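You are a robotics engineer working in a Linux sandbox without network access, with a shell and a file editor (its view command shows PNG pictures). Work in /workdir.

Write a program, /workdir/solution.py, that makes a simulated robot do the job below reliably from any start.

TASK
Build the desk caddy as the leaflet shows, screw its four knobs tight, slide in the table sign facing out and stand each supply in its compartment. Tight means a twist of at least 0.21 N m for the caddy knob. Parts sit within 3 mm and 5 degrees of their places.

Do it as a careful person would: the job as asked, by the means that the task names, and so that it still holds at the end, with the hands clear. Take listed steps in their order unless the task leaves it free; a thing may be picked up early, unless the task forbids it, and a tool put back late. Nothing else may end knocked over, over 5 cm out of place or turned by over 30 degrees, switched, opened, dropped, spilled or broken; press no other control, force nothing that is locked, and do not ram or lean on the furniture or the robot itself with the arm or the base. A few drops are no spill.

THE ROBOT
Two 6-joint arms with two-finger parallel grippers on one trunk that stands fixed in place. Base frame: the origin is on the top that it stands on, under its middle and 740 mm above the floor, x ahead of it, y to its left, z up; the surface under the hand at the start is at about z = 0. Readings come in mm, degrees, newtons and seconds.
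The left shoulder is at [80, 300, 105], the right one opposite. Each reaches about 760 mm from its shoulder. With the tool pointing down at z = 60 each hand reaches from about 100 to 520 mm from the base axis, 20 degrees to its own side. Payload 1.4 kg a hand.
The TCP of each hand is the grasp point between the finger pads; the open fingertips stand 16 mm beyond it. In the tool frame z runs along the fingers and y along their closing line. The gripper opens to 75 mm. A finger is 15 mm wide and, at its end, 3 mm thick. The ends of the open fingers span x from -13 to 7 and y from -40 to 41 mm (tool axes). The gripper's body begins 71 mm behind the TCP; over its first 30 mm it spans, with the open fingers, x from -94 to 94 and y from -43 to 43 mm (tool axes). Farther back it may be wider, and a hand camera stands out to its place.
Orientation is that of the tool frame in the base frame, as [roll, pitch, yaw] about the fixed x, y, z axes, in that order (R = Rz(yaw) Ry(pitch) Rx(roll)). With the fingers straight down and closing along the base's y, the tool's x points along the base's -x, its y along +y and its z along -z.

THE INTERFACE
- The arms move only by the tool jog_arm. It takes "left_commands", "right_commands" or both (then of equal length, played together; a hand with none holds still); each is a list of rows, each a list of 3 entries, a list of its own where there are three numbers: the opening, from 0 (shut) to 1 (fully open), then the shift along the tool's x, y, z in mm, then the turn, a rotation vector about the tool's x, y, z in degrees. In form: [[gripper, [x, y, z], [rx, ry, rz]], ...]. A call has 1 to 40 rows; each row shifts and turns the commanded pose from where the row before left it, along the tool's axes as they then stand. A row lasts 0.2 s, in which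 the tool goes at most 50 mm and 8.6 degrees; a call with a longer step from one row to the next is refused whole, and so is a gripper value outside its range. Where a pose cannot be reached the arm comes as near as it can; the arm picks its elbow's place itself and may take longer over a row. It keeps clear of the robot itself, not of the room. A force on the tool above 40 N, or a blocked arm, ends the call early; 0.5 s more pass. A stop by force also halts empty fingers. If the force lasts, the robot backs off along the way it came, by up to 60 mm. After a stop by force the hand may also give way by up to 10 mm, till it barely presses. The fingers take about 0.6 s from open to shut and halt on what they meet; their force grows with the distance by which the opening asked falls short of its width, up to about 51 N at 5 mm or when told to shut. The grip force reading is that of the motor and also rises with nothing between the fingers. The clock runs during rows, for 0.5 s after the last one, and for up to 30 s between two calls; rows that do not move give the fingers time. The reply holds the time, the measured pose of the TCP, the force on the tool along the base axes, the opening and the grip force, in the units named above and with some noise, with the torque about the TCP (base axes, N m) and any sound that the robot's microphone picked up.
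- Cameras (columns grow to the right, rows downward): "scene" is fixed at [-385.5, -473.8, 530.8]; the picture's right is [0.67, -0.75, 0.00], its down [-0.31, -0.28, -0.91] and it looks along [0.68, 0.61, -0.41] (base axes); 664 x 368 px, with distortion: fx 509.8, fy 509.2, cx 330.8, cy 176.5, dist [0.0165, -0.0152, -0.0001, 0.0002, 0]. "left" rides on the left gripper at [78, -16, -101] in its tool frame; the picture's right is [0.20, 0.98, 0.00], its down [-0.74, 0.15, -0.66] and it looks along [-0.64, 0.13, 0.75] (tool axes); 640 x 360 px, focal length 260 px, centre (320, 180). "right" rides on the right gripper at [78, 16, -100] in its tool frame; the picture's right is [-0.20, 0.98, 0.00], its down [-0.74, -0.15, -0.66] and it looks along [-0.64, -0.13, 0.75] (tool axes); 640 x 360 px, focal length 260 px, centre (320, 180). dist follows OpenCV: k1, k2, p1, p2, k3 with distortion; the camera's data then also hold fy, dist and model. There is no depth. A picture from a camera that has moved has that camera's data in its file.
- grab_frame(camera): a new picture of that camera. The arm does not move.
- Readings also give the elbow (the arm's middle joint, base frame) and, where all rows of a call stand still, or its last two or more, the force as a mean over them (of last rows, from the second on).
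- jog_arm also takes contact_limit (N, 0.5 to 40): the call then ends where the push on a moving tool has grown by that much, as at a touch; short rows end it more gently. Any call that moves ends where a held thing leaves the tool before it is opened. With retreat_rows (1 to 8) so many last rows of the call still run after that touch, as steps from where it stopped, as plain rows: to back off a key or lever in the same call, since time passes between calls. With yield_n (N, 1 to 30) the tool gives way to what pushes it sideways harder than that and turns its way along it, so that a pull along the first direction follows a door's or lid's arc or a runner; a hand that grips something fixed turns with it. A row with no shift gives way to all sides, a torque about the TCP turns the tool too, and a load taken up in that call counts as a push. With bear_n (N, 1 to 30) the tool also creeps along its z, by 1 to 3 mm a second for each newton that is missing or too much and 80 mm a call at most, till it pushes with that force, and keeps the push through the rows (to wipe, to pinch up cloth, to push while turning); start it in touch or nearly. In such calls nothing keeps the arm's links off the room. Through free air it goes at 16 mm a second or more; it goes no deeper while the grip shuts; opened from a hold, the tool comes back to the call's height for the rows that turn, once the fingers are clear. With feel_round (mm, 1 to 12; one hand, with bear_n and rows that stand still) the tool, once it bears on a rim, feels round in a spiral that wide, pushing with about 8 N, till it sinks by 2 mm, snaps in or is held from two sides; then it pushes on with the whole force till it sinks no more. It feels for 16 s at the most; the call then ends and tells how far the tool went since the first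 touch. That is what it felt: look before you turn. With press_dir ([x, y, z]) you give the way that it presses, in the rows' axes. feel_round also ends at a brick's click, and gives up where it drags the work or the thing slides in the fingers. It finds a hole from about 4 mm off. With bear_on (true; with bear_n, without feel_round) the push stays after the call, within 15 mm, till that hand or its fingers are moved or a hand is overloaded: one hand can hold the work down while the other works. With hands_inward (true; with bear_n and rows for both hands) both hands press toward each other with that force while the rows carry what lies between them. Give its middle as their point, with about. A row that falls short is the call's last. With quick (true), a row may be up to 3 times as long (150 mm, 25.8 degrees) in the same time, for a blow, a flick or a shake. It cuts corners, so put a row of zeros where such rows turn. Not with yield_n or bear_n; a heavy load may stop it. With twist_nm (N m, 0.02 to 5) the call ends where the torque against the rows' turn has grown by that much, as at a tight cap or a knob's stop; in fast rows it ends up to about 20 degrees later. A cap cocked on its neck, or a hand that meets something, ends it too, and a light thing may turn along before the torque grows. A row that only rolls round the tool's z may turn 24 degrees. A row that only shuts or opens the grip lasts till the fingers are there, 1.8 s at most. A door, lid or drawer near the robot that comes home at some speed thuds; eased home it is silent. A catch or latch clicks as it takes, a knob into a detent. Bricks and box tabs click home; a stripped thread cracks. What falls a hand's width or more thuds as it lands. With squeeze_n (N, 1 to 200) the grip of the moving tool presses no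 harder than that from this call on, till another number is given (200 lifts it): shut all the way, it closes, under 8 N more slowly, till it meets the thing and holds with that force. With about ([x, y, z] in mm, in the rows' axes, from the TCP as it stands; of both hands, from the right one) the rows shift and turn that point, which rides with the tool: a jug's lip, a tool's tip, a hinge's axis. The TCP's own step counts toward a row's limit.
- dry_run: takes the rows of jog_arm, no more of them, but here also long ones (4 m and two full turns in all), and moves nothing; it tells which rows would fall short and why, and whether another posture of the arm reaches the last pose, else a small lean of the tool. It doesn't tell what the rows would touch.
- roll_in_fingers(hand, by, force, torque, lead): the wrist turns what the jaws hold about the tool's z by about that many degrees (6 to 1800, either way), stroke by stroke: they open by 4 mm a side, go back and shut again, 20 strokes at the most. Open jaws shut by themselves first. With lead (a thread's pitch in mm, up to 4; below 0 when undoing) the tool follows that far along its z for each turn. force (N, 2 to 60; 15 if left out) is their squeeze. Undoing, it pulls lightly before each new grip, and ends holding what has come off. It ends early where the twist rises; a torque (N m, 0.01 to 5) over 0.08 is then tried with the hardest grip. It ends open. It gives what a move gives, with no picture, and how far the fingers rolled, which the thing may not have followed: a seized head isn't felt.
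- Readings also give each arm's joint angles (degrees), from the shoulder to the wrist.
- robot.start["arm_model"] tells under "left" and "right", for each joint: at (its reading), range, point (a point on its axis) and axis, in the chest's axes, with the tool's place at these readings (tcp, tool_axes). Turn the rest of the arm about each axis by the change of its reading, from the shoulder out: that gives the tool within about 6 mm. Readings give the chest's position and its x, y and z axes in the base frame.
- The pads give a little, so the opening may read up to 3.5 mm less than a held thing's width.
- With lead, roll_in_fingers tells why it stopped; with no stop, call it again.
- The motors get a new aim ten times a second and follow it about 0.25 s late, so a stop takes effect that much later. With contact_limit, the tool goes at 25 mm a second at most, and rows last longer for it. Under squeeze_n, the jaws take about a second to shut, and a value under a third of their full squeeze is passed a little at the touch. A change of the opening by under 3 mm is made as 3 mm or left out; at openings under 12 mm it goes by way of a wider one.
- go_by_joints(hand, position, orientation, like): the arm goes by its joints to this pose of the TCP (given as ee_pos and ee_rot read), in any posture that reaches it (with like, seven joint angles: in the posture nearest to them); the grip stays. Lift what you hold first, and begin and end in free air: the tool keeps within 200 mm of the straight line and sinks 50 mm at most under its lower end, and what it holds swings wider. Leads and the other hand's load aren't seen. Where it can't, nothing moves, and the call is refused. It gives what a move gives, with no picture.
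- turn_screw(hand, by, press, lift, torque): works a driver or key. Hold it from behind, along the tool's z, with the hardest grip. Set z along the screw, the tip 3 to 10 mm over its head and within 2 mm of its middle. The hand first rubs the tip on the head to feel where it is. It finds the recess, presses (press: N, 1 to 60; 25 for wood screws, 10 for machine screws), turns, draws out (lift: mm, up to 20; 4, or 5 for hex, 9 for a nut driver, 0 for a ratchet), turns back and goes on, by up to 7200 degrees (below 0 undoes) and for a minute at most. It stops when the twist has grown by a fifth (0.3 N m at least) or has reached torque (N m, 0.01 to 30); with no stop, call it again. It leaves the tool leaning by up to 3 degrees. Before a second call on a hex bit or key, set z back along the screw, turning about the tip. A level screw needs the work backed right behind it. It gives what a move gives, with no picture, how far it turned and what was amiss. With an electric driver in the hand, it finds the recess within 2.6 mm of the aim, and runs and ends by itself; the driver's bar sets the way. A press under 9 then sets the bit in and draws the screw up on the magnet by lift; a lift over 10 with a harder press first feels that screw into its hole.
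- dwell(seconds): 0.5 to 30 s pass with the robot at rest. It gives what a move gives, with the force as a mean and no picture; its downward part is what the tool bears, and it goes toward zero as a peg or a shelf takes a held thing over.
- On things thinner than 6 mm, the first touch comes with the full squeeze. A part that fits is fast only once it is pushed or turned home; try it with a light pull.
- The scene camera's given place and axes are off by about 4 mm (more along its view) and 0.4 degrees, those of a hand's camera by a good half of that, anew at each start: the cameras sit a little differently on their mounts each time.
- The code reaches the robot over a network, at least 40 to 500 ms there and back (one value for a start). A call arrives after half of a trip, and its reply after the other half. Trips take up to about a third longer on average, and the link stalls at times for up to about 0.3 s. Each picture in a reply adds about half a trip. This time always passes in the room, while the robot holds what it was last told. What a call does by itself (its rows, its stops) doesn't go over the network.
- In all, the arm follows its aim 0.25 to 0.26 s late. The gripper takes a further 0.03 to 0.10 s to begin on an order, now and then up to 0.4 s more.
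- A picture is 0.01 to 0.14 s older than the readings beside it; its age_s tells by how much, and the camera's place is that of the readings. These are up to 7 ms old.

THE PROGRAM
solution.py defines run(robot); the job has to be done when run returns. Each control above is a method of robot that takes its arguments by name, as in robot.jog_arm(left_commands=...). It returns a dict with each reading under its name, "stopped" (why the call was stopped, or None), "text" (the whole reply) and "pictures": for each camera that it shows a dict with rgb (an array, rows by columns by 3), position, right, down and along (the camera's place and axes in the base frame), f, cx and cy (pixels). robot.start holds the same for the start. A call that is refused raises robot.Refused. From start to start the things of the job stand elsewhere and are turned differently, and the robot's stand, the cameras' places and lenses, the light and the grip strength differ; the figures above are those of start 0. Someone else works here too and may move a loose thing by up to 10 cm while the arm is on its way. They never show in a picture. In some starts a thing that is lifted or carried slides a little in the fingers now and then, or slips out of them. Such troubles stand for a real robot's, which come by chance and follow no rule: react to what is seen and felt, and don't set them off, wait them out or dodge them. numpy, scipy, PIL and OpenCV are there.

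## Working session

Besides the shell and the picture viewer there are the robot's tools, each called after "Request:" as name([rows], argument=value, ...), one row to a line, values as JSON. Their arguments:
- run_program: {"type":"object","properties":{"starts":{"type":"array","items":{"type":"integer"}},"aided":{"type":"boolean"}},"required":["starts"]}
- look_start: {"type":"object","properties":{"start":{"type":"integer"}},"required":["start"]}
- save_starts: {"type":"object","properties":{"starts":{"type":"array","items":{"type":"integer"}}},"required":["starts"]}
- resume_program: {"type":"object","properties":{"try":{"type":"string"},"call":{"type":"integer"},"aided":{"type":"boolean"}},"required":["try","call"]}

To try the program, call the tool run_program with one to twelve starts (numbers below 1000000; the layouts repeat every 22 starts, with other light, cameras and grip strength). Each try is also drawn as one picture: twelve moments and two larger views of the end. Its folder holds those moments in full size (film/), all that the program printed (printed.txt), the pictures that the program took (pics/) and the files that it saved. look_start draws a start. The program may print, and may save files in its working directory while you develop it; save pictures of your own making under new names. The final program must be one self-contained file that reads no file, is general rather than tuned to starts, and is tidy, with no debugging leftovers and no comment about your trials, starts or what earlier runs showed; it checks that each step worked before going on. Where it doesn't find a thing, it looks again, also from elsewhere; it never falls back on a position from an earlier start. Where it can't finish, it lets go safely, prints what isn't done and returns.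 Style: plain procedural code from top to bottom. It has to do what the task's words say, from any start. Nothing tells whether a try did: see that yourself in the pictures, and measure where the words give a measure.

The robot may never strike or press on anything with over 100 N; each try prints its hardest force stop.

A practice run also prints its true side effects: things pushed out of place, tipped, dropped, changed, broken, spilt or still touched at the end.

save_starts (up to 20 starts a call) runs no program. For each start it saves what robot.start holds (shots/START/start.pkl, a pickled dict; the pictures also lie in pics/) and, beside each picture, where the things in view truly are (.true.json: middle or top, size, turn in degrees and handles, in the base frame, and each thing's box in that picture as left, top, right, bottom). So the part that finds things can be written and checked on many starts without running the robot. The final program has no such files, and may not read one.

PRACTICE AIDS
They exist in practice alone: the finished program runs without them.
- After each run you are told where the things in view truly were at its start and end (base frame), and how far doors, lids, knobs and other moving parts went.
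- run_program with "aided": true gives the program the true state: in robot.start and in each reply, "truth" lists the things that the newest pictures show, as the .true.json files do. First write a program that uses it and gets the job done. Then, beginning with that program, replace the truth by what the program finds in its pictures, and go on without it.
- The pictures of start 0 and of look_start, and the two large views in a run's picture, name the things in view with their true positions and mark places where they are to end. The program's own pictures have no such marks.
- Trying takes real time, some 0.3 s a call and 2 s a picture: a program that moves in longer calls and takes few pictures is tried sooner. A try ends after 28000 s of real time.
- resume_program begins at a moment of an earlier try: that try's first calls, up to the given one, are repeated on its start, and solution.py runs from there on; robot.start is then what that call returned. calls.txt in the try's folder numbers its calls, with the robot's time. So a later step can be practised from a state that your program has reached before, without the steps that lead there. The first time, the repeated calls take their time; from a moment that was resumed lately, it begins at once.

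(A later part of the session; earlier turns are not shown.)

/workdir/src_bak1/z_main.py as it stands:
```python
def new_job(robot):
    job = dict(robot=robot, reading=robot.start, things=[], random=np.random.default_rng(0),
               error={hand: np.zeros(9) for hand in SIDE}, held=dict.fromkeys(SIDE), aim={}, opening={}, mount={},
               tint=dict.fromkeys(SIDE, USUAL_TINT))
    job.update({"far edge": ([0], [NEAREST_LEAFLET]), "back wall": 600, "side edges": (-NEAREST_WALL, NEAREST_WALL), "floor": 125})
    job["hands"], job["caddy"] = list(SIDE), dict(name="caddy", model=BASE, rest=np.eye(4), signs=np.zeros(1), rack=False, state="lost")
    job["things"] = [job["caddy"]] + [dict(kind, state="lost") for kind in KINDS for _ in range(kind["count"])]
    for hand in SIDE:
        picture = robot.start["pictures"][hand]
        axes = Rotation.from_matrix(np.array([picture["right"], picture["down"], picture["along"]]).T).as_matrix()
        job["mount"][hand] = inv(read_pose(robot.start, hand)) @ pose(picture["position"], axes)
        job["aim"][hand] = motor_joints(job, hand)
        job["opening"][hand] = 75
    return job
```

```bash
cd /workdir && cat src/a_geometry.py && cat tools/ed.py tools/build.py && cat dev/m1.py dev/hooks.py
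```

```text
"""Builds the desk caddy: posts, walls, dividers, knobs, table sign and supplies.

Lengths are in mm, angles in degrees, poses are 4 x 4 matrices. Everything that is known about the
robot and the table is kept in one dict, `job`.
"""
import cv2
import numpy as np
from scipy import ndimage
from scipy.optimize import least_squares
from scipy.spatial import ConvexHull, KDTree
from scipy.spatial.transform import Rotation

# ---------------------------------------------------------------- poses

X, Y, Z = 0, 1, 2
DOWN = np.diag([-1.0, 1.0, -1.0])


def spin(axis, degrees):
    """Rotation matrices about one of the three axes."""
    a = np.radians(degrees)
    i, j = (axis + 1) % 3, (axis + 2) % 3
    R = np.zeros(np.shape(a) + (3, 3))
    R[..., axis, axis] = 1
    R[..., i, i] = R[..., j, j] = np.cos(a)
    R[..., j, i], R[..., i, j] = np.sin(a), -np.sin(a)
    return R


def pose(place=(0, 0, 0), R=np.eye(3)):
    T = np.zeros(np.broadcast_shapes(np.shape(place)[:-1], R.shape[:-2]) + (4, 4))
    T[..., :3, :3], T[..., :3, 3], T[..., 3, 3] = R, place, 1
    return T


def upright(x, y, z=0.0, yaw=0.0):
    return pose([x, y, z], spin(Z, yaw))


def inv(T):
    R = np.swapaxes(T[..., :3, :3], -1, -2)
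    return pose(-np.einsum("...ij,...j->...i", R, T[..., :3, 3]), R)


def apply(T, points):
    return points @ np.swapaxes(T[..., :3, :3], -1, -2) + (T[:3, 3] if T.ndim == 2 else T[..., None, :3, 3])


def raised(T, height):
    return pose([0, 0, height]) @ T


def turned(T, degrees):
    """T turned about the vertical through its origin."""
    return pose(T[..., :3, 3], spin(Z, np.array(degrees, float)) @ T[..., :3, :3])


def yaw_of(T):
    return np.degrees(np.arctan2(T[1, 0], T[0, 0]))


def levelled(T, rest):
    """The pose nearest to T in which a thing rests on the table as it does in the pose rest."""
    return pose(T[:3, 3] * [1, 1, 0]) @ turned(rest, yaw_of(T @ inv(rest)))


def wrap(degrees, period=360):
    return (degrees + period / 2) % period - period / 2


def nudge(T, step):
    """T moved in its own axes by three shifts and a rotation vector."""
    return T @ pose(step[:3], Rotation.from_rotvec(step[3:], degrees=True).as_matrix())


def offset(A, B):
    """The step that nudges A to B."""
    D = inv(A) @ B
    return np.concatenate([D[..., :3, 3], Rotation.from_matrix(D[..., :3, :3]).as_rotvec(degrees=True)], -1)


def between(A, B, count):
    """Poses on the straight way from A to B, without A."""
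    return np.array([nudge(A, offset(A, B) * k / count) for k in range(1, count + 1)])


def ramp(x, zero, one):
    return np.clip((x - zero) / (one - zero), 0, 1)


def band(x, a, b, c, d):
    return np.minimum(ramp(x, a, b), ramp(x, d, c))


# ---------------------------------------------------------------- the arms' kinematics

SIDE = {"left": 1, "right": -1}
LOWEST = np.array([-148, -88, 16, -88, 2, -118.0])
HIGHEST = np.array([173, 118, 147, 88, 178, 118.0])
UPPER_ARM, FOREARM, FOREARM_BEND, WRIST_LINK, SHOULDER_OUT = 264.0, 252.24, 13.76, 74.0, 20.0
WRIST_IN_TOOL = np.array([-44.0, 0.0, -166.3])


def arm_root(hand):
    return np.array([60.0, 300.0 * SIDE[hand], 105.0])


def arm_chain(hand, q):
    """Shoulder, elbow and the two wrist joints at the joint angles q, and the tool's pose."""
    q = np.moveaxis(np.asarray(q, float), -1, 0)
    swing, pitch = spin(Z, -SIDE[hand] * q[0]), q[1] + q[2] + q[3] - 180
    joints = [arm_root(hand) + SHOULDER_OUT * swing[..., X]]
    for length, angle in ((UPPER_ARM, q[1]), (FOREARM, q[1] + q[2] - FOREARM_BEND), (-WRIST_LINK, pitch)):
        joints.append(joints[-1] + length * (swing @ spin(Y, angle))[..., Z])
    R = swing @ spin(Y, pitch) @ spin(X, SIDE[hand] * (q[4] - 90)) @ spin(Z, SIDE[hand] * q[5]) @ DOWN
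    return joints, pose(joints[-1] - R @ WRIST_IN_TOOL, R)


def tool_at(hand, q):
    return arm_chain(hand, q)[1]


def joints_for(hand, T):
    """Joint angles for the tool pose T; not a number where it is too far away."""
    wrist = T[..., :3, 3] + T[..., :3, :3] @ WRIST_IN_TOOL - arm_root(hand)
    swing = np.degrees(np.arctan2(wrist[..., Y], wrist[..., X]))
    M = spin(Z, -swing) @ T[..., :3, :3] @ DOWN
    pitch = np.arctan2(M[..., 0, 2], M[..., 2, 2])
    lean = np.degrees(np.arcsin(np.clip(-M[..., 1, 2], -1, 1)))
    roll = np.degrees(np.arctan2(M[..., 1, 0], M[..., 1, 1]))
    out = np.hypot(wrist[..., X], wrist[..., Y]) - SHOULDER_OUT + WRIST_LINK * np.sin(pitch)
    up = wrist[..., Z] + WRIST_LINK * np.cos(pitch)
    cosine = (out ** 2 + up ** 2 - UPPER_ARM ** 2 - FOREARM ** 2) / (2 * UPPER_ARM * FOREARM)
    bend = np.arccos(np.where(np.abs(cosine) <= 1, cosine, np.nan))
    shoulder = np.degrees(np.arctan2(out, up) - np.arctan2(FOREARM * np.sin(bend), UPPER_ARM + FOREARM * cosine))
    elbow = np.degrees(bend) + FOREARM_BEND
    s = SIDE[hand]
    return np.stack([-s * swing, shoulder, elbow, 180 + np.degrees(pitch) - shoulder - elbow, 90 + s * lean, s * roll], -1)


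def joint_room(q):
    """Degrees left to the nearest joint limit."""
    return np.nan_to_num(np.minimum(q - LOWEST, HIGHEST - q).min(-1), nan=-999)


def sub(f,a,b):
    f='/workdir/src/'+f;s=open(f).read();assert s.count(a)==1,(f,s.count(a),a[:70]);open(f,'w').write(s.replace(a,b))
def cut(f,a,b,new):
    f='/workdir/src/'+f;s=open(f).read();i=s.index(a);j=s.index(b,i) if b else len(s);open(f,'w').write(s[:i]+new+s[j:])
A,B,K,C,D,L,F,G,P,S,M='a_geometry.py b_models.py bb_kinds.py c_vision.py d_motion.py e_looking.py f_survey.py g_finding.py h_planning.py i_skills.py z_main.py'.split()
import sys,glob,zlib,base64
# build.py [dev/exp.py [RUNDIR CALL]]  -> solution.py ; without arguments the clean final file
src=''.join(open(f).read() for f in sorted(glob.glob('/workdir/src/*.py')))
if len(sys.argv)>1:
    src+='\n'+open('/workdir/dev/hooks.py').read()
    if len(sys.argv)>2:
        d=glob.glob(f'/workdir/runs/{sys.argv[2]}*')[0]
        src+=f"\nSTATE_CALL={sys.argv[3]}\nSTATE='{base64.b64encode(zlib.compress(open(f'{d}/ck_{sys.argv[3]}.pkl','rb').read())).decode()}'\n"
    else: src+='\nSTATE=None\n'
    src+=open(sys.argv[1]).read()
    src+='''
def run(robot):
    try: main(robot)
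    except Exception: traceback.print_exc(file=__import__('sys').stdout)
    finally: finish()
'''
else:
    import re
    src=re.sub(r'(?m)^ *(note|checkpoint)\(.*\n','',src).rstrip()+'\n'
compile(src,'solution.py','exec');open('/workdir/solution.py','w').write(src);print(len(src.splitlines()),'lines')
def relink(job):
    job.setdefault('play',dict.fromkeys(SIDE,np.zeros(6)))
    for t in job['things'][1:]:
        k=[k for k in KINDS if k['name']==t['name']][0]
        t.update({a:b for a,b in k.items() if a!='signs'})
    job['caddy']['model']=joined([(BASE,np.eye(4))]+[(t['model'],t['seat']) for t in job['things'] if is_in(t)]) if any(is_in(t) for t in job['things']) else BASE
def main(robot):
    job=new_job(Spy(robot)) if STATE is None else restore(robot)
    if STATE is not None: relink(job)
    if STATE is not None or attempt(job,survey):
        for kinds in STEPS:
            if not do_step(job,kinds): break
    finish_job(job)
# ---- dev hooks
import pickle,time,base64,zlib,traceback
np.set_printoptions(precision=2,suppress=True,linewidth=190)
LOG=[];DEV=dict(calls=0,t0=time.time(),t=0,ck=[])
import builtins
NOTES=open('notes.txt','w')
def note(*a):
    builtins.print(f"[{DEV['calls']} {DEV['t']:.0f}s]",*[round(float(x),2) if isinstance(x,(float,np.floating)) else x for x in a],file=NOTES,flush=True)
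def print(*a):
    note(*a);builtins.print(f"[{DEV['calls']}]",*a)
def strip(job): return {k:v for k,v in job.items() if k not in('robot','views')}
def checkpoint(job,name):
    j=strip(job);j['reading']={k:v for k,v in j['reading'].items() if k!='pictures'}
    pickle.dump(j,open(f"ck_{DEV['calls']}.pkl",'wb'));note('CHECKPOINT',name)
class Spy:
    Refused=None
    def __init__(s,robot): s.r=robot;s.start=robot.start;s.Refused=robot.Refused
    def __getattr__(s,n):
        f=getattr(s.r,n)
        def g(**k):
            DEV['calls']+=1;r=f(**k);DEV['t']=r.get('t',DEV['t'])
            if r.get('truth') is not None: DEV['truth']=r['truth']
            if r.get('stopped'): note('STOPPED',n,r['stopped'][:150])
            LOG.append(('call',DEV['calls'],n,k,{a:b for a,b in r.items() if a!='pictures'}))
            return r
        return g
_look=look
def look(job,hand):
    v=_look(job,hand)
    LOG.append(('view',DEV['calls'],dict(png=cv2.imencode('.png',v['rgb'].astype(np.uint8))[1],f=v['focal'],c=v['centre'],hand=hand,tint=job['tint'][hand],free=v['free'],joints=v['joints'],width=job['reading'][hand+'_gripper_width'],tool=v['tool'],camera=v['camera'],
        things=[{k:(x.copy() if isinstance(x,np.ndarray) else x) for k,x in t.items() if k!='model'} for t in job['things']])))
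    return v
_drive=drive
def drive(job,hand,path,rest=1,**o):
    a=job['aim'][hand].copy();q0=motor_joints(job,hand);r=_drive(job,hand,path,rest,**o)
    LOG.append(('drive',DEV['calls'],hand,a,np.array(path),q0,motor_joints(job,hand),o,r));return r
def truth(name): return [(t['centre'],t.get('yaw'),t.get('tilt')) for t in DEV.get('truth',[]) if name in t['name']]
def finish():
    pickle.dump(LOG,open('log.pkl','wb'));note('real time',time.time()-DEV['t0'])
def restore(robot):
    job=pickle.loads(zlib.decompress(base64.b64decode(STATE)));job['robot']=Spy(robot);job['views']=[];DEV['calls']=STATE_CALL;return job
```

```bash
cd /workdir && cat src/h_planning.py src/z_main.py
```

```text
# ---------------------------------------------------------------- choosing hand, grasp and seat

EASY, WAY_IN, WAY_OUT, LIFT, STROKE_STEP = 2.7, 20, 12, 25, 7.0
CADDY_OUTLINE = np.array([(x, y, 8) for x in range(-70, 71, 20) for y in range(-70, 71, 20) if 70 in (abs(x), abs(y))], float)


def supposing(job, thing, T):
    """The job as it would be with the thing at this pose, and that thing."""
    moved = dict(thing, pose=T)
    things = [moved if t is thing else t for t in job["things"]]
    return dict(job, things=things, caddy=things[0]), moved


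def tilt_of(tools):
    return np.degrees(np.arccos(np.clip(-tools[..., Z, Z], -1, 1)))


def strain(job, hand, tools, width, ignore=None):
    """For each row of tool poses, how near it comes to the joints' limits and to things; infinite if too near."""
    q = joints_to_reach(job, hand, tools)
    room, gap = joint_room(q).min(1), np.zeros(len(q))
    within = room > 3
    if within.any():
        gaps, heights = clearance(job, hand, q[within].reshape(-1, 6), width, ignore=ignore)
        gap[within] = np.minimum(gaps, 4 * heights).reshape(within.sum(), -1).min(1)
    chance = job["random"].uniform(0, min(job["troubles"], 4) / 2, len(q))
    return np.where(gap > 0, 1.5 * ramp(room, 16, 3) + ramp(gap, 7, 0) + tilt_of(tools[:, 0]) / 50 + chance, np.inf)


def strain_to_take(job, hand, thing, grasps):
    at = thing["pose"] @ grasps
    before = at @ pose([0, 0, -thing["standoff"]])
    eyes = (before @ job["mount"][hand])[:, None, :3, 3]
    sight_lines = eyes + np.linspace(0.3, 1, 20)[:, None] * (apply(thing["pose"], thing["marks"][0]) - eyes)
    hidden = ramp(gap_to_things(dict(job, racks=[]), sight_lines, np.zeros(20), thing), 12, 0)
    return strain(job, hand, np.stack([at, before, raised(at, LIFT)], 1), thing["thickness"] + WAY_IN) + hidden


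def waiting_height(job, thing):
    """How high over its seat a thing is clear of all that is in the caddy."""
    return max(thing["entry"] + 20, job["caddy"]["model"]["bounds"][1][Z] + 10 - thing["seats"][0][Z, 3])


def strain_to_seat(job, hand, thing, seats, grasps):
    """The strain for each seat with each grasp; the camera should see much of the caddy from over the seat."""
    tools, which = np.unique((seats[:, None] @ grasps).reshape(-1, 4, 4).round(5), axis=0, return_inverse=True)
    at, caddy = job["caddy"]["pose"] @ raised(tools, thing["release"]), job["caddy"]["pose"]
    over = raised(at, waiting_height(job, thing) - thing["release"])
    cost = strain(job, hand, np.stack([at, over] + [turned(at, a) for a in thing["swing"]], 1), thing["thickness"] + WAY_OUT)
    seen = sight_of(over @ job["mount"][hand], open_view(job, hand, thing["thickness"]), apply(caddy, CADDY_OUTLINE)) > 0
    cost += 2 * ramp(seen.mean(1), 0.5, 0.15) + np.where((tilt_of(at) > thing["steepest"]) | (seen.mean(1) < 0.15), np.inf, 0)
    return cost[which].reshape(len(seats), -1)


def is_in(thing):
    return thing["state"] in ("started", "built")


def free_seats(job, thing):
    taken = [t["seat"][:3, 3] for t in job["things"] if is_in(t) and t["name"] == thing["name"]]
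    return np.array([s for s in thing["seats"] if all(np.linalg.norm(s[:3, 3] - place) > 20 for place in taken)])


def ways_to_take(job, things):
    """For each hand that can take one of the things, or holds it: the hand, the thing, the grasps and their strain."""
    ways = [(hand, held, inv(held["grip"])[None], np.zeros(1)) for hand, held in job["held"].items() if held]
    for hand in job["hands"] if not ways else []:
        for thing in things:
            cost = strain_to_take(job, hand, thing, thing["grasps"])
            if np.isfinite(cost).any():
                ways.append((hand, thing, thing["grasps"][np.isfinite(cost)], cost[np.isfinite(cost)]))
    return sorted(ways, key=lambda way: way[3].min())


def best_way(job, ways):
    """The least strain with which a thing can be built in, and the hand, thing, grasp and seat for it."""
    best = (np.inf,)
    for hand, thing, grasps, taking in ways:
        if taking.min() < best[0]:
            seats = free_seats(job, thing)
            cost = taking + strain_to_seat(job, hand, thing, seats, grasps)
            seat, grasp = np.unravel_index(cost.argmin(), cost.shape)
            if cost.min() < best[0]:
                best = (cost.min(), hand, thing, grasps[grasp], seats[seat])
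    return best


def gap_on_table(job, points, ignore):
    """For each row of points near the table, the least gap to things, fixtures and whatever else lies about."""
    radii = np.zeros(points.shape[1])
    clutter = job["clutter"].query(points[..., :2])[0].min(1)
    return np.minimum.reduce([gap_to_things(job, points, radii, ignore), gap_to_fixtures(job, points, radii), clutter,
                              gap_to_balls(points, radii, COLUMN_BALLS[:, :3], COLUMN_BALLS[:, 3] + 25)])


def slide_path(start, goal):
    """Poses by which the caddy slides and turns from start to goal, both included."""
    shift, turn = (goal - start)[:3, 3], wrap(yaw_of(goal) - yaw_of(start))
    shares = np.linspace(0, 1, int(max(np.linalg.norm(shift) / 8, abs(turn) / 4)) + 2)
    return pose(shares[:, None] * shift) @ turned(start, shares * turn)


def best_handle(job, goal):
    """The least strain with which the caddy can be slid to the goal, and the hand, part and grasp for it."""
    caddy, best = job["caddy"], (np.inf,)
    path = slide_path(caddy["pose"], goal)
    gaps = gap_on_table(job, apply(path, CADDY_OUTLINE), caddy)
    if gaps.min() < min(10, gaps[0] - 1):
        return best
    for hand in [hand for hand in job["hands"] if not job["held"][hand]]:
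        for part in [t for t in job["things"] if t["state"] == "built" and len(t["handles"])]:
            grasps = part["seat"] @ part["handles"]
            along = path[::3] @ grasps[:, None]
            along = np.concatenate([along, (goal @ grasps)[:, None], raised(goal @ grasps, 50)[:, None]], 1)
            at = caddy["pose"] @ grasps
            cost = strain(job, hand, np.stack([at, at @ pose([0, 0, -part["standoff"]])], 1), part["thickness"] + WAY_IN)
            cost += strain(job, hand, along, part["thickness"] + WAY_IN, caddy)
            if cost.min() < best[0]:
                best = (cost.min(), hand, part, grasps[cost.argmin()])
    return best


def best_slide(job, ways, limit):
    """The best new pose for the caddy if, with the trouble of getting there, it makes the strain less than the limit."""
    caddy, best = job["caddy"], None
    goals = shifted(caddy["pose"], 70, 35, range(-150, 151, 15))
    steps = offset(caddy["pose"], goals)
    trouble = 1 + np.linalg.norm(steps[:, :2], axis=1) / 50 + np.abs(steps[:, 5]) / 120
    for n in np.argsort(trouble):
        if trouble[n] + ways[0][3].min() > limit:
            break
        handle = best_handle(job, goals[n])
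        if np.isfinite(handle[0]):
            cost = trouble[n] + handle[0] / 3 + best_way(supposing(job, caddy, goals[n])[0], ways[:2])[0]
            if cost < limit:
                limit, best = cost - 0.3, handle[1:] + (goals[n],)
    return limit, best


def free_spots(job, thing, count):
    """Upright poses for the thing on bare parts of the table, drawn by chance."""
    places = job["random"].uniform([40, -750, 0], [400, 750, 0], (40 * count, 3))
    places = places[gap_on_table(job, places[:, None] + [0, 0, 15], thing) > 55][:count]
    return pose(places, spin(Z, job["random"].uniform(0, 360, len(places))))


def best_relay(job, ways, limit):
    """The best spot to stand a thing on and take it anew, if that makes the strain less than the limit."""
    best = None
    for hand, thing, grasps, taking in [way for way in ways if not way[1]["rack"]][:2]:
        spots = free_spots(job, thing, 300)
        for spot in spots[np.argsort(np.linalg.norm((spots - job["caddy"]["pose"])[:, :2, 3], axis=1))[:150]]:
            there, moved = supposing(dict(job, held=dict.fromkeys(SIDE)), thing, spot)
            bringing = 2 + taking + strain_to_take(there, hand, moved, grasps)
            if bringing.min() + 0.5 < limit:
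                cost = bringing.min() + best_way(there, ways_to_take(there, [moved]))[0]
                if cost < limit:
                    limit, best = cost - 0.3, (hand, thing, grasps[bringing.argmin()], spot)
    return limit, best


def best_stroke(job, knob):
    """The hand that can turn farthest round a knob on its stud, and its grasps along that clockwise stroke."""
    grasps, strokes = turned(raised(knob["seat"] @ knob["grasps"][0], 1), np.arange(360, -360, -STROKE_STEP)), []
    tools = job["caddy"]["pose"] @ grasps
    for hand in job["hands"]:
        free = np.isfinite(strain(job, hand, np.stack([tools, raised(tools, knob["standoff"])], 1), knob["thickness"] + WAY_IN))
        free &= np.minimum(*(joint_room(joints_to_reach(job, hand, raised(tools, z))) for z in (0, -40))) > 9
        strokes += [(hand, knob, grasps[stretch]) for stretch in ndimage.find_objects(ndimage.label(free)[0])]
    strokes = [stroke for stroke in strokes if len(stroke[2]) > 7]
    if not strokes:
        raise RuntimeError("no hand can turn the knob")
    return max(strokes, key=lambda stroke: len(stroke[2]) + 5 * (stroke[0] == job["at work"]))


def choose(job, things):
    """What to do next toward building in one of these things: a function and its arguments."""
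    for knob in [t for t in things if t["state"] == "started"]:
        return tighten, best_stroke(job, knob)
    ways = ways_to_take(job, things)
    if not ways:
        raise RuntimeError("no hand can take the " + things[0]["name"])
    limit, *way = best_way(job, ways)
    note("direct", things[0]["name"], limit)
    choice = (build, way) if way else None
    for action, planner in ((slide_caddy, best_slide), (relay, best_relay)) if limit > EASY else ():
        limit, plan = planner(job, ways, min(limit, 12))
        choice = (action, plan) if plan else choice
    if not choice:
        raise RuntimeError(f"no hand can bring the {things[0]['name']} to its seat")
    note("choice", choice[0].__name__, choice[1][0], choice[1][1]["name"], limit, tilt_of(choice[1][2]), choice[1][3][:2, 3], yaw_of(choice[1][3]))
    return choice


# ---------------------------------------------------------------- the job

def new_job(robot):
    caddy = dict(name="caddy", model=BASE, rest=np.eye(4), signs=np.zeros(1), rack=False, state="lost")
    job = {"robot": robot, "reading": robot.start, "random": np.random.default_rng(0), "troubles": 0,
           "caddy": caddy, "things": [caddy] + [dict(kind, state="lost", missing=False) for kind in KINDS for _ in range(kind["count"])],
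           "racks": [], "far edge": ([0], [NEAREST_LEAFLET]), "back wall": 600, "side edges": (-NEAREST_WALL, NEAREST_WALL),
           "floor": OVER_EVERYTHING, "hands": list(SIDE), "at work": None, "held": dict.fromkeys(SIDE),
           "error": dict.fromkeys(SIDE, np.zeros(9)), "tint": dict.fromkeys(SIDE, USUAL_TINT),
           "opening": dict.fromkeys(SIDE, 75), "play": dict.fromkeys(SIDE, np.zeros(6)), "aim": {}, "mount": {}}
    for hand in SIDE:
        picture = robot.start["pictures"][hand]
        axes = Rotation.from_matrix(np.array([picture["right"], picture["down"], picture["along"]]).T).as_matrix()
        job["mount"][hand] = inv(read_pose(robot.start, hand)) @ pose(picture["position"], axes)
        job["aim"][hand] = motor_joints(job, hand)
    return job


def attempt(job, action, *arguments):
    """Runs an action; tells whether it went without a mishap."""
    try:
        action(job, *arguments)
        return True
    except (RuntimeError, job["robot"].Refused) as trouble:
        print("Trouble:", trouble)
        return False


def recover(job):
    """After a mishap, notes whether the hand still has its thing, lets go of anything else and lifts the hand clear."""
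    hand = job["at work"]
    if hand:
        thing, width = job["held"][hand], job["reading"][hand + "_gripper_width"]
        if thing and width < max(1.2, thing["thickness"] - 5):
            job["held"][hand], thing["state"] = None, "lost"
        if not job["held"][hand] and job["opening"][hand] == 0 and width > 1.2:
            set_opening(job, hand, width + WAY_OUT, rest=3)
        start = true_pose(job, hand, job["aim"][hand])
        path = straight_path(job, hand, start, raised(start, np.clip(150 - start[Z, 3], 5, 70)), 10)
        drive(job, hand, path[np.minimum.accumulate(joint_room(path)) > 1])


def advance(job, things):
    """Does the next action toward building in one of these things; a lost one is looked for at once and again at last."""
    for thing in [job["caddy"]] + things:
        if thing["state"] == "lost" and (thing is job["caddy"] or not thing["missing"] or all(t["missing"] for t in things)):
            thing["missing"] = True
            search(job, thing)
        thing["missing"] = thing["state"] == "lost"
    action, plan = choose(job, [t for t in things if not t["missing"]])
    action(job, *plan)


def do_step(job, kinds):
    """Builds in all things of these kinds, trying again after mishaps; tells whether they are all in."""
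    names, job["troubles"] = [kind["name"] for kind in kinds], 0
    for _ in range(40):
        left = [t for t in job["things"] if t["name"] in names and t["state"] != "built"]
        if not left or job["troubles"] > 8:
            break
        checkpoint(job, "before " + left[0]["name"])
        if not attempt(job, advance, left):
            job["troubles"] += 1
            attempt(job, recover)
    return not left


def put_away(job, hand):
    """Sets down what the hand still holds and parks it."""
    if job["held"][hand]:
        spots = free_spots(job, job["held"][hand], 300)
        tools = spots @ inv(job["held"][hand]["grip"])
        set_down(job, hand, spots[strain(job, hand, np.stack([tools, raised(tools, 50)], 1), 50).argmin()])
    park(job, hand)


def finish_job(job):
    for hand in sorted(SIDE, key=lambda hand: hand != job["at work"]):
        attempt(job, put_away, hand)
    left = [t["name"] for t in job["things"][1:] if t["state"] != "built"]
    print("Not done: " + ", ".join(left) if left else "The caddy is built and filled.")


def run(robot):
    job = new_job(robot)
    if attempt(job, survey):
        for kinds in STEPS:
            if not do_step(job, kinds):
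                break
    finish_job(job)
```

```bash
cd /workdir && cat src/i_skills.py
```

```text
# ---------------------------------------------------------------- taking and letting go

AT_GRASP = [2.2, 2.2, 2.2, 2, 2, 2.5]


def see(job, view, thing, span=6):
    """Fits a standing thing to this view, looking wider if need be; a thing that is not there is lost."""
    if not (locate(job, view, thing, span, 6) or locate(job, view, thing, 48, 3)):
        thing["state"] = "lost"
        raise RuntimeError(f"the {thing['name']} is not where it was")


def see_held(job, view):
    thing = job["held"][view["hand"]]
    if not locate_in_hand(job, view, thing):
        raise RuntimeError(f"the {thing['name']} does not sit in the fingers as it should")


def reach_round(job, hand, thing, grasp, part):
    """Brings the open fingers to this grasp, guided by the camera; gives up if the thing stands otherwise than planned."""
    planned, short, lags = thing["pose"], grasp @ pose([0, 0, -22]), []
    before = planned @ grasp @ pose([0, 0, -part["standoff"]])
    job["opening"][hand] = part["thickness"] + WAY_IN
    travel(job, hand, joints_to_reach(job, hand, before))
    for attempt in range(8):
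        view = look(job, hand)
        see(job, view, thing, 6 if attempt else 28)
        if np.abs(offset(planned, thing["pose"])).max() > 10:
            move_straight(job, hand, before)
            return False
        miss, way_in = offset(thing["pose"] @ short, view["tool"]), (thing["pose"] @ grasp)[:3, Z]
        note("reach miss", miss)
        if (np.abs(miss) < np.array([1.8, 1.5, 4, 1.3, 1.3, 1.3]) * (1 + attempt / 8)).all():
            carry_on(job, hand, (22 - miss[Z]) * way_in)
            settle(job, hand, thing["pose"] @ grasp, AT_GRASP)
            return True
        approach(job, hand, thing["pose"] @ short, lags, -12 * way_in)
    raise RuntimeError(f"the hand does not settle over the {thing['name']}")


def shut_on(job, hand, thickness, squeeze=200):
    """Shuts the fingers; tells whether they hold something of this thickness."""
    set_opening(job, hand, 0, rest=6, squeeze_n=squeeze)
    width = job["reading"][hand + "_gripper_width"]
    note("width", width, thickness)
    return max(1.2, thickness - 4) < width < thickness + 2.5


def take(job, hand, thing, grasp):
    """Picks up a standing thing, unless the hand has it already; tells whether it stood as planned."""
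    if job["held"][hand]:
        return True
    if not reach_round(job, hand, thing, grasp, thing):
        return False
    view = look(job, hand)
    locate(job, view, thing)
    note("at grasp", offset(thing["pose"] @ grasp, view["tool"]))
    if not shut_on(job, hand, thing["thickness"], thing["squeeze"]):
        raise RuntimeError(f"the fingers missed the {thing['name']}")
    grip = flat_grip(grasp, inv(thing["pose"]) @ view["tool"])
    thing.update({"state": "held", "grip": grip, "flat grip": grip, "fits": []})
    job["held"][hand] = thing
    carry_on(job, hand, [0, 0, LIFT])
    see_held(job, look(job, hand))
    return True


def note_sag(job, hand):
    """Notes how far the free hand hangs under its aim."""
    job["sag"] = (true_pose(job, hand, job["aim"][hand]) - true_pose(job, hand))[Z, 3]


def open_up(job, hand, thickness):
    """Takes the push off and opens the fingers a little."""
    carry_on(job, hand, [0, 0, (true_pose(job, hand) - true_pose(job, hand, job["aim"][hand]))[Z, 3] + job["sag"]])
    set_opening(job, hand, thickness + WAY_OUT, rest=3)


def let_go(job, hand):
    thing = job["held"][hand]
    open_up(job, hand, thing["thickness"])
    job["held"][hand], thing["state"] = None, "lost"
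    carry_on(job, hand, [0, 0, 45], mm=12)


def set_down(job, hand, spot):
    """Stands the held thing on the table."""
    thing, lags = job["held"][hand], []
    travel(job, hand, joints_to_reach(job, hand, raised(spot, 40) @ inv(thing["grip"])))
    for _ in range(3):
        see_held(job, look(job, hand))
        approach(job, hand, raised(spot, 12) @ inv(thing["grip"]), lags, [0, 0, 10])
    note_sag(job, hand)
    carry_on(job, hand, [0, 0, -5 - (true_pose(job, hand) @ thing["grip"])[Z, 3]], mm=4)
    let_go(job, hand)
    thing.update(state="loose", pose=spot, rest=thing["rests"][0])
    see(job, look(job, hand), thing, 12)


def relay(job, hand, thing, grasp, spot):
    if take(job, hand, thing, grasp):
        set_down(job, hand, spot)


def slide_caddy(job, hand, part, grasp, goal):
    """Slides and turns the caddy on the table by one of its parts."""
    caddy = job["caddy"]
    if not reach_round(job, hand, caddy, grasp, part):
        return
    note_sag(job, hand)
    shut_on(job, hand, part["thickness"])
    path, aim = slide_path(caddy["pose"], goal), true_pose(job, hand, job["aim"][hand])
    drive(job, hand, joints_to_reach(job, hand, path @ inv(caddy["pose"]) @ aim))
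    caddy["pose"] = levelled(true_pose(job, hand) @ inv(grasp), np.eye(4))
    open_up(job, hand, part["thickness"])
    carry_on(job, hand, [0, 0, 50], mm=12)
    see(job, look(job, hand), caddy, 16)


# ---------------------------------------------------------------- putting things into the caddy

SEARCH = [(0, 0), (0, 0), (0, 0.8), (0, -0.8), (0.8, 0), (-0.8, 0), (0.8, 1.4), (-0.8, -1.4)]


def from_seat(job, hand, seat, q=None):
    """How far the held thing is from its seat in the caddy, along and about the seat's axes."""
    return offset(job["caddy"]["pose"] @ seat, true_pose(job, hand, q) @ job["held"][hand]["grip"])


def line_up(job, hand, place, lags):
    """Brings the held thing to this place over the caddy, guided by the camera."""
    thing, caddy = job["held"][hand], job["caddy"]
    for attempt in range(10):
        approach(job, hand, caddy["pose"] @ place @ inv(thing["grip"]), lags, [0, 0, 10])
        view = look(job, hand)
        see(job, view, caddy)
        see_held(job, view)
        miss = from_seat(job, hand, place)
        note("line up miss", miss)
        if (np.abs(miss) < np.array([0.9, 0.8, 2.5, 0.9, 0.9, 0.7 if has_heading(thing) else 9]) * (1 + attempt / 6)).all():
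            return note_sag(job, hand)
    raise RuntimeError(f"the {thing['name']} does not settle over its seat")


def lower_to(job, hand, seat, height):
    """Leads the held thing toward this height over its seat; tells how high it has come to rest."""
    carry_on(job, hand, [0, 0, height - from_seat(job, hand, seat, job["aim"][hand])[Z] + job["sag"]], mm=4)
    note("lower", height, from_seat(job, hand, seat), job["reading"][hand + "_wrist_force"])
    return from_seat(job, hand, seat)[Z]


def jiggle(job, hand, seat, size):
    """Shifts and turns the held thing a little each way, to free it from an edge."""
    frame, start = job["caddy"]["pose"] @ seat, true_pose(job, hand, job["aim"][hand])
    steps = size * np.array([(1, 0, 0), (0, 1, 0.4), (-1, 0, 0), (0, -1, -0.4), (0.7, 0.7, -0.4), (-0.7, -0.7, 0.4), (0.3, 0.3, 0), (0, 0, 0)])
    drive(job, hand, joints_to_reach(job, hand, np.array([frame @ upright(x, y, 0, yaw) @ inv(frame) @ start for x, y, yaw in steps])))
    note("jiggle", from_seat(job, hand, seat))
    return from_seat(job, hand, seat)[Z]


def slide_down(job, hand, seat, start, end):
    """Leads the held thing down between two heights, freeing it where it catches; tells whether it got there."""
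    for height in np.linspace(start, end, int((start - end) / 9) + 2)[1:]:
        reached, allowed = lower_to(job, hand, seat, height - 3 * (height == end)), height + (1.8 if height == end else 3.5)
        for size in (2.5, 5, 7):
            if reached > allowed:
                reached = jiggle(job, hand, seat, size)
        if reached > allowed:
            return False
    return True


def enter_level(job, hand, seat, lags, _):
    entry = job["held"][hand]["entry"]
    line_up(job, hand, raised(seat, entry + 3), lags)
    return lower_to(job, hand, seat, entry - 7) < entry - 3.5


def enter_by_corner(job, hand, seat, lags, end):
    """Dips one corner of a plate into its groove, pushes it home there and brings the other corner down."""
    plate = job["held"][hand]
    half, mouth = plate["model"]["bounds"][1][X], raised(seat, plate["entry"])

    def place(x, y, z, slant, yaw):
        tilt = end * slant * np.degrees(np.arcsin(4 / half))
        return mouth @ pose([end * (half + x), y, z], spin(Z, yaw) @ spin(Y, tilt)) @ pose([-end * half, 0, 0])

    def lead(*keys):
        """Leads the plate through these places; tells the heights of its two corners over the mouth."""
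        places = [place(*k) for a, b in zip(keys, keys[1:]) for k in np.linspace(a, b, int(np.abs(np.subtract(a, b)).max() / 1.5) + 3)[1:]]
        tools = job["caddy"]["pose"] @ np.array(places) @ inv(plate["grip"])
        drive(job, hand, joints_to_reach(job, hand, tools) + usual_lag(lags))
        corners = apply(inv(job["caddy"]["pose"] @ mouth) @ true_pose(job, hand) @ plate["grip"], np.outer([end, -end], [half, 0, 0]))
        note("corners", corners[0, X] * end - half, corners[:, Y], corners[:, Z], job["reading"][hand + "_wrist_force"])
        return corners[:, Z]

    over, dipped, level = (-1.8, 0, 3, 1, 0), (-1.8, 0, -5.5, 1, 0), (3.5, 0, -7, 0, 0)
    line_up(job, hand, place(*over), lags)
    if lead(over, dipped)[0] > -3 and lead(dipped, (-1.8, 5, -5.5, 1, 0), (-1.8, -5, -5.5, 1, 0), dipped)[0] > -3:
        return False
    if lead(dipped, (4, 0, -7, 1, 0), level).max() > -3:
        lead(level, (3.5, 0, -7, 0, 3), (3.5, 0, -7, 0, -3), level)
    return lead(level, (0, 0, -9, 0, 0)).max() < -3.5


def insert(job, hand, seat):
    """Feels for the mouth of the seat and slides the held thing in."""
    thing, lags = job["held"][hand], []
    for attempt, (x, y) in enumerate(SEARCH):
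        enter = enter_by_corner if thing["rack"] else enter_level
        if (enter(job, hand, seat @ upright(x, y), lags, (-1) ** attempt)
                and slide_down(job, hand, seat, thing["entry"] - 9, thing["release"])):
            return
        lower_to(job, hand, seat, thing["entry"] + 12)
    raise RuntimeError(f"the {thing['name']} does not go in")


def is_seated(job, view, thing, place):
    """Tells whether the view shows the thing at this place in the caddy."""
    expected = job["caddy"]["pose"] @ place
    bodies = [dict(thing, pose=expected)] + scene(job, view, dict(thing, pose=expected))[1:]
    share = fit(view, bodies, [1, 1, 4, 1, 1, 1 if has_heading(thing) else 1e-3], stages=ROUGH_TO_FINE[1:])
    miss = offset(expected, bodies[0]["pose"])
    note("seated", thing["name"], share, colour_share(view, bodies), miss)
    return share > 0.3 and colour_share(view, bodies) > 0.3 and np.abs(miss).max() < 4.5


def check_seated(job, hand, thing, place):
    """Looks whether the thing that was let go sits at this place in the caddy, also from other sides."""
    view = look(job, hand)
    for _ in range(3):
        if locate(job, view, job["caddy"], 12, 6) and is_seated(job, view, thing, place):
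            return
        view, = look_over(job, hand, apply(job["caddy"]["pose"], CADDY_OUTLINE), 1, [view]) or [view]
    raise RuntimeError(f"the {thing['name']} does not sit in its seat")


def build_in(job, thing, seat, state):
    thing.update(state=state, seat=seat)
    job["caddy"]["model"] = joined([(BASE, np.eye(4))] + [(t["model"], t["seat"]) for t in job["things"] if is_in(t)])


def build(job, hand, thing, grasp, seat):
    """Takes a thing, puts it into its seat and checks that it is there."""
    caddy, threaded = job["caddy"], bool(thing["swing"])
    if not take(job, hand, thing, grasp):
        return
    travel(job, hand, joints_to_reach(job, hand, caddy["pose"] @ raised(seat, waiting_height(job, thing)) @ inv(thing["grip"])))
    planned = caddy["pose"]
    view = look(job, hand)
    see(job, view, caddy, 16)
    see_held(job, view)
    if np.abs(offset(planned, caddy["pose"])).max() > 15:
        return
    checkpoint(job, "over the seat " + thing["name"])
    move_straight(job, hand, caddy["pose"] @ raised(seat, thing["entry"] + 16) @ inv(thing["grip"]), 15)
    (start_thread if threaded else insert)(job, hand, seat)
    let_go(job, hand)
    check_seated(job, hand, thing, raised(seat, THREAD * threaded))
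    build_in(job, thing, seat, "started" if threaded else "built")


# ---------------------------------------------------------------- screwing the knobs

THREAD, PULL, FREE_TURNS, MOST_TURNS = 6.0, 11, 5.6, 9
SNUG, TIGHT, IDLE_TWIST = 0.12, 0.33, 0.08
AT_KNOB = [2.2, 2.2, 1.5, 2, 2, 4]


def twist_on(job, hand):
    return job["reading"][hand + "_moment"][Z]


def press_on(job, hand, force):
    """Presses down with about this force: enough to keep the caddy put, too little to slide the fingers down the knob."""
    for _ in range(3):
        missing = force - job["reading"][hand + "_wrist_force"][Z]
        if missing > 2.5:
            carry_on(job, hand, [0, 0, -min(missing, 12)], mm=8)


def turn_round(job, hand, middle, degrees, step, sink=0, **options):
    """Turns the aim clockwise round this point of the tool; tells whether the twist that was asked for ended that."""
    start = raised(true_pose(job, hand, job["aim"][hand]), -sink)
    axis, turns = pose(apply(start, middle)), np.linspace(0, -degrees, int(degrees / step + 1.99))[0 if sink else 1:]
    path = joints_to_reach(job, hand, axis @ pose(R=spin(Z, turns)) @ inv(axis) @ start)
    grown = drive(job, hand, path[np.minimum.accumulate(joint_room(path)) > 1], **options)
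    note("turn", degrees, grown, twist_on(job, hand), job["reading"][hand + "_wrist_force"], job["reading"][hand + "_gripper_width"], (inv(job["caddy"]["pose"]) @ true_pose(job, hand))[Z, 3] - RIM - 0.6)
    return grown


def comes_along(job, hand, seat):
    """Pulls lightly at the held knob; tells whether the caddy rises with it."""
    caddy, knob, fits = job["caddy"], job["held"][hand], []
    lower_to(job, hand, seat, THREAD + PULL)
    view = look(job, hand)
    for rise in (0, PULL / 2):
        seen = dict(caddy, pose=raised(caddy["pose"], rise))
        share = fit(view, [seen] + scene(job, view, caddy)[1:], [4, 4, 8, 3, 3, 3])
        fits.append((share, offset(seen["pose"] @ seat, knob["pose"])[Z]))
    note("pull", np.array(fits).ravel())
    return max(fits)[1] < THREAD + 0.4 * PULL


def start_thread(job, hand, seat):
    """Sets the knob on its stud, gives it a first turn and tries whether the thread has caught."""
    knob = job["held"][hand]
    line_up(job, hand, raised(seat, knob["entry"] + 4), [])
    lower_to(job, hand, seat, THREAD - 4)
    jiggle(job, hand, seat, 3)
    turn_round(job, hand, knob["grip"][:3, 3], -knob["swing"][-1], STROKE_STEP)
    if not comes_along(job, hand, seat):
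        raise RuntimeError("the knob's thread has not caught")
    lower_to(job, hand, seat, THREAD - 1)
    knob.update(turned=-knob["swing"][-1], idle=[IDLE_TWIST], pulls=0)


def pull_tight(job, hand, knob):
    """Turns a snug knob on in small steps; returns the highest twist beyond that of idle turning."""
    twists, idle = [], max(IDLE_TWIST, np.median(knob["idle"]))
    press_on(job, hand, min(13 + 2 * knob["pulls"], 18))
    while len(twists) < 12 and max(twists, default=0) < TIGHT:
        turn_round(job, hand, np.zeros(3), 3.5, 1.8)
        twists.append(twist_on(job, hand) - idle)
    note("PULLED", np.array(twists), idle)
    knob["pulls"] += max(twists) > SNUG
    return max(twists)


def tighten(job, hand, knob, grasps):
    """Turns a knob through these grasps, stroke by stroke, till it is snug, and then pulls it tight."""
    caddy, stroke, snug = job["caddy"], STROKE_STEP * (len(grasps) - 1), knob["pulls"] > 0
    if not reach_round(job, hand, caddy, grasps[0], knob):
        return
    while knob["turned"] < MOST_TURNS * 360:
        settle(job, hand, caddy["pose"] @ grasps[0], AT_KNOB)
        if not shut_on(job, hand, knob["thickness"]):
            build_in(job, knob, None, "lost")
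            raise RuntimeError("the knob is not on its stud")
        start, twist = true_pose(job, hand, job["aim"][hand]), 0
        if snug:
            twist = pull_tight(job, hand, knob)
            snug = twist > SNUG
        elif knob["turned"] + stroke < FREE_TURNS * 360:
            snug = turn_round(job, hand, np.zeros(3), stroke, 3 * STROKE_STEP, 7, quick=True, twist_nm=2 * SNUG)
            knob["idle"].append(twist_on(job, hand))
        else:
            press_on(job, hand, 11)
            snug = turn_round(job, hand, np.zeros(3), stroke, STROKE_STEP, twist_nm=SNUG)
        angle = wrap(yaw_of(start @ inv(true_pose(job, hand))) - 150) + 150
        knob["turned"] += max(30, angle)
        move_straight(job, hand, turned(start, -angle), 12, 8, rest=0)
        job["opening"][hand] = knob["thickness"] + WAY_IN + 8
        if twist > max(TIGHT - 0.03 * max(knob["pulls"] - 2, 0), 0.26):
            knob["state"] = "built"
            drive(job, hand, [], rest=3)
            return carry_on(job, hand, [0, 0, 45], mm=12)
        back = np.r_[[angle] * 3, np.linspace(angle, 0, int(abs(angle) / 22) + 2)]
        drive(job, hand, joints_to_reach(job, hand, raised(turned(start, -back), 1)), quick=True)
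        see(job, look(job, hand), caddy, 12)
    raise RuntimeError("the knob does not come tight")
```

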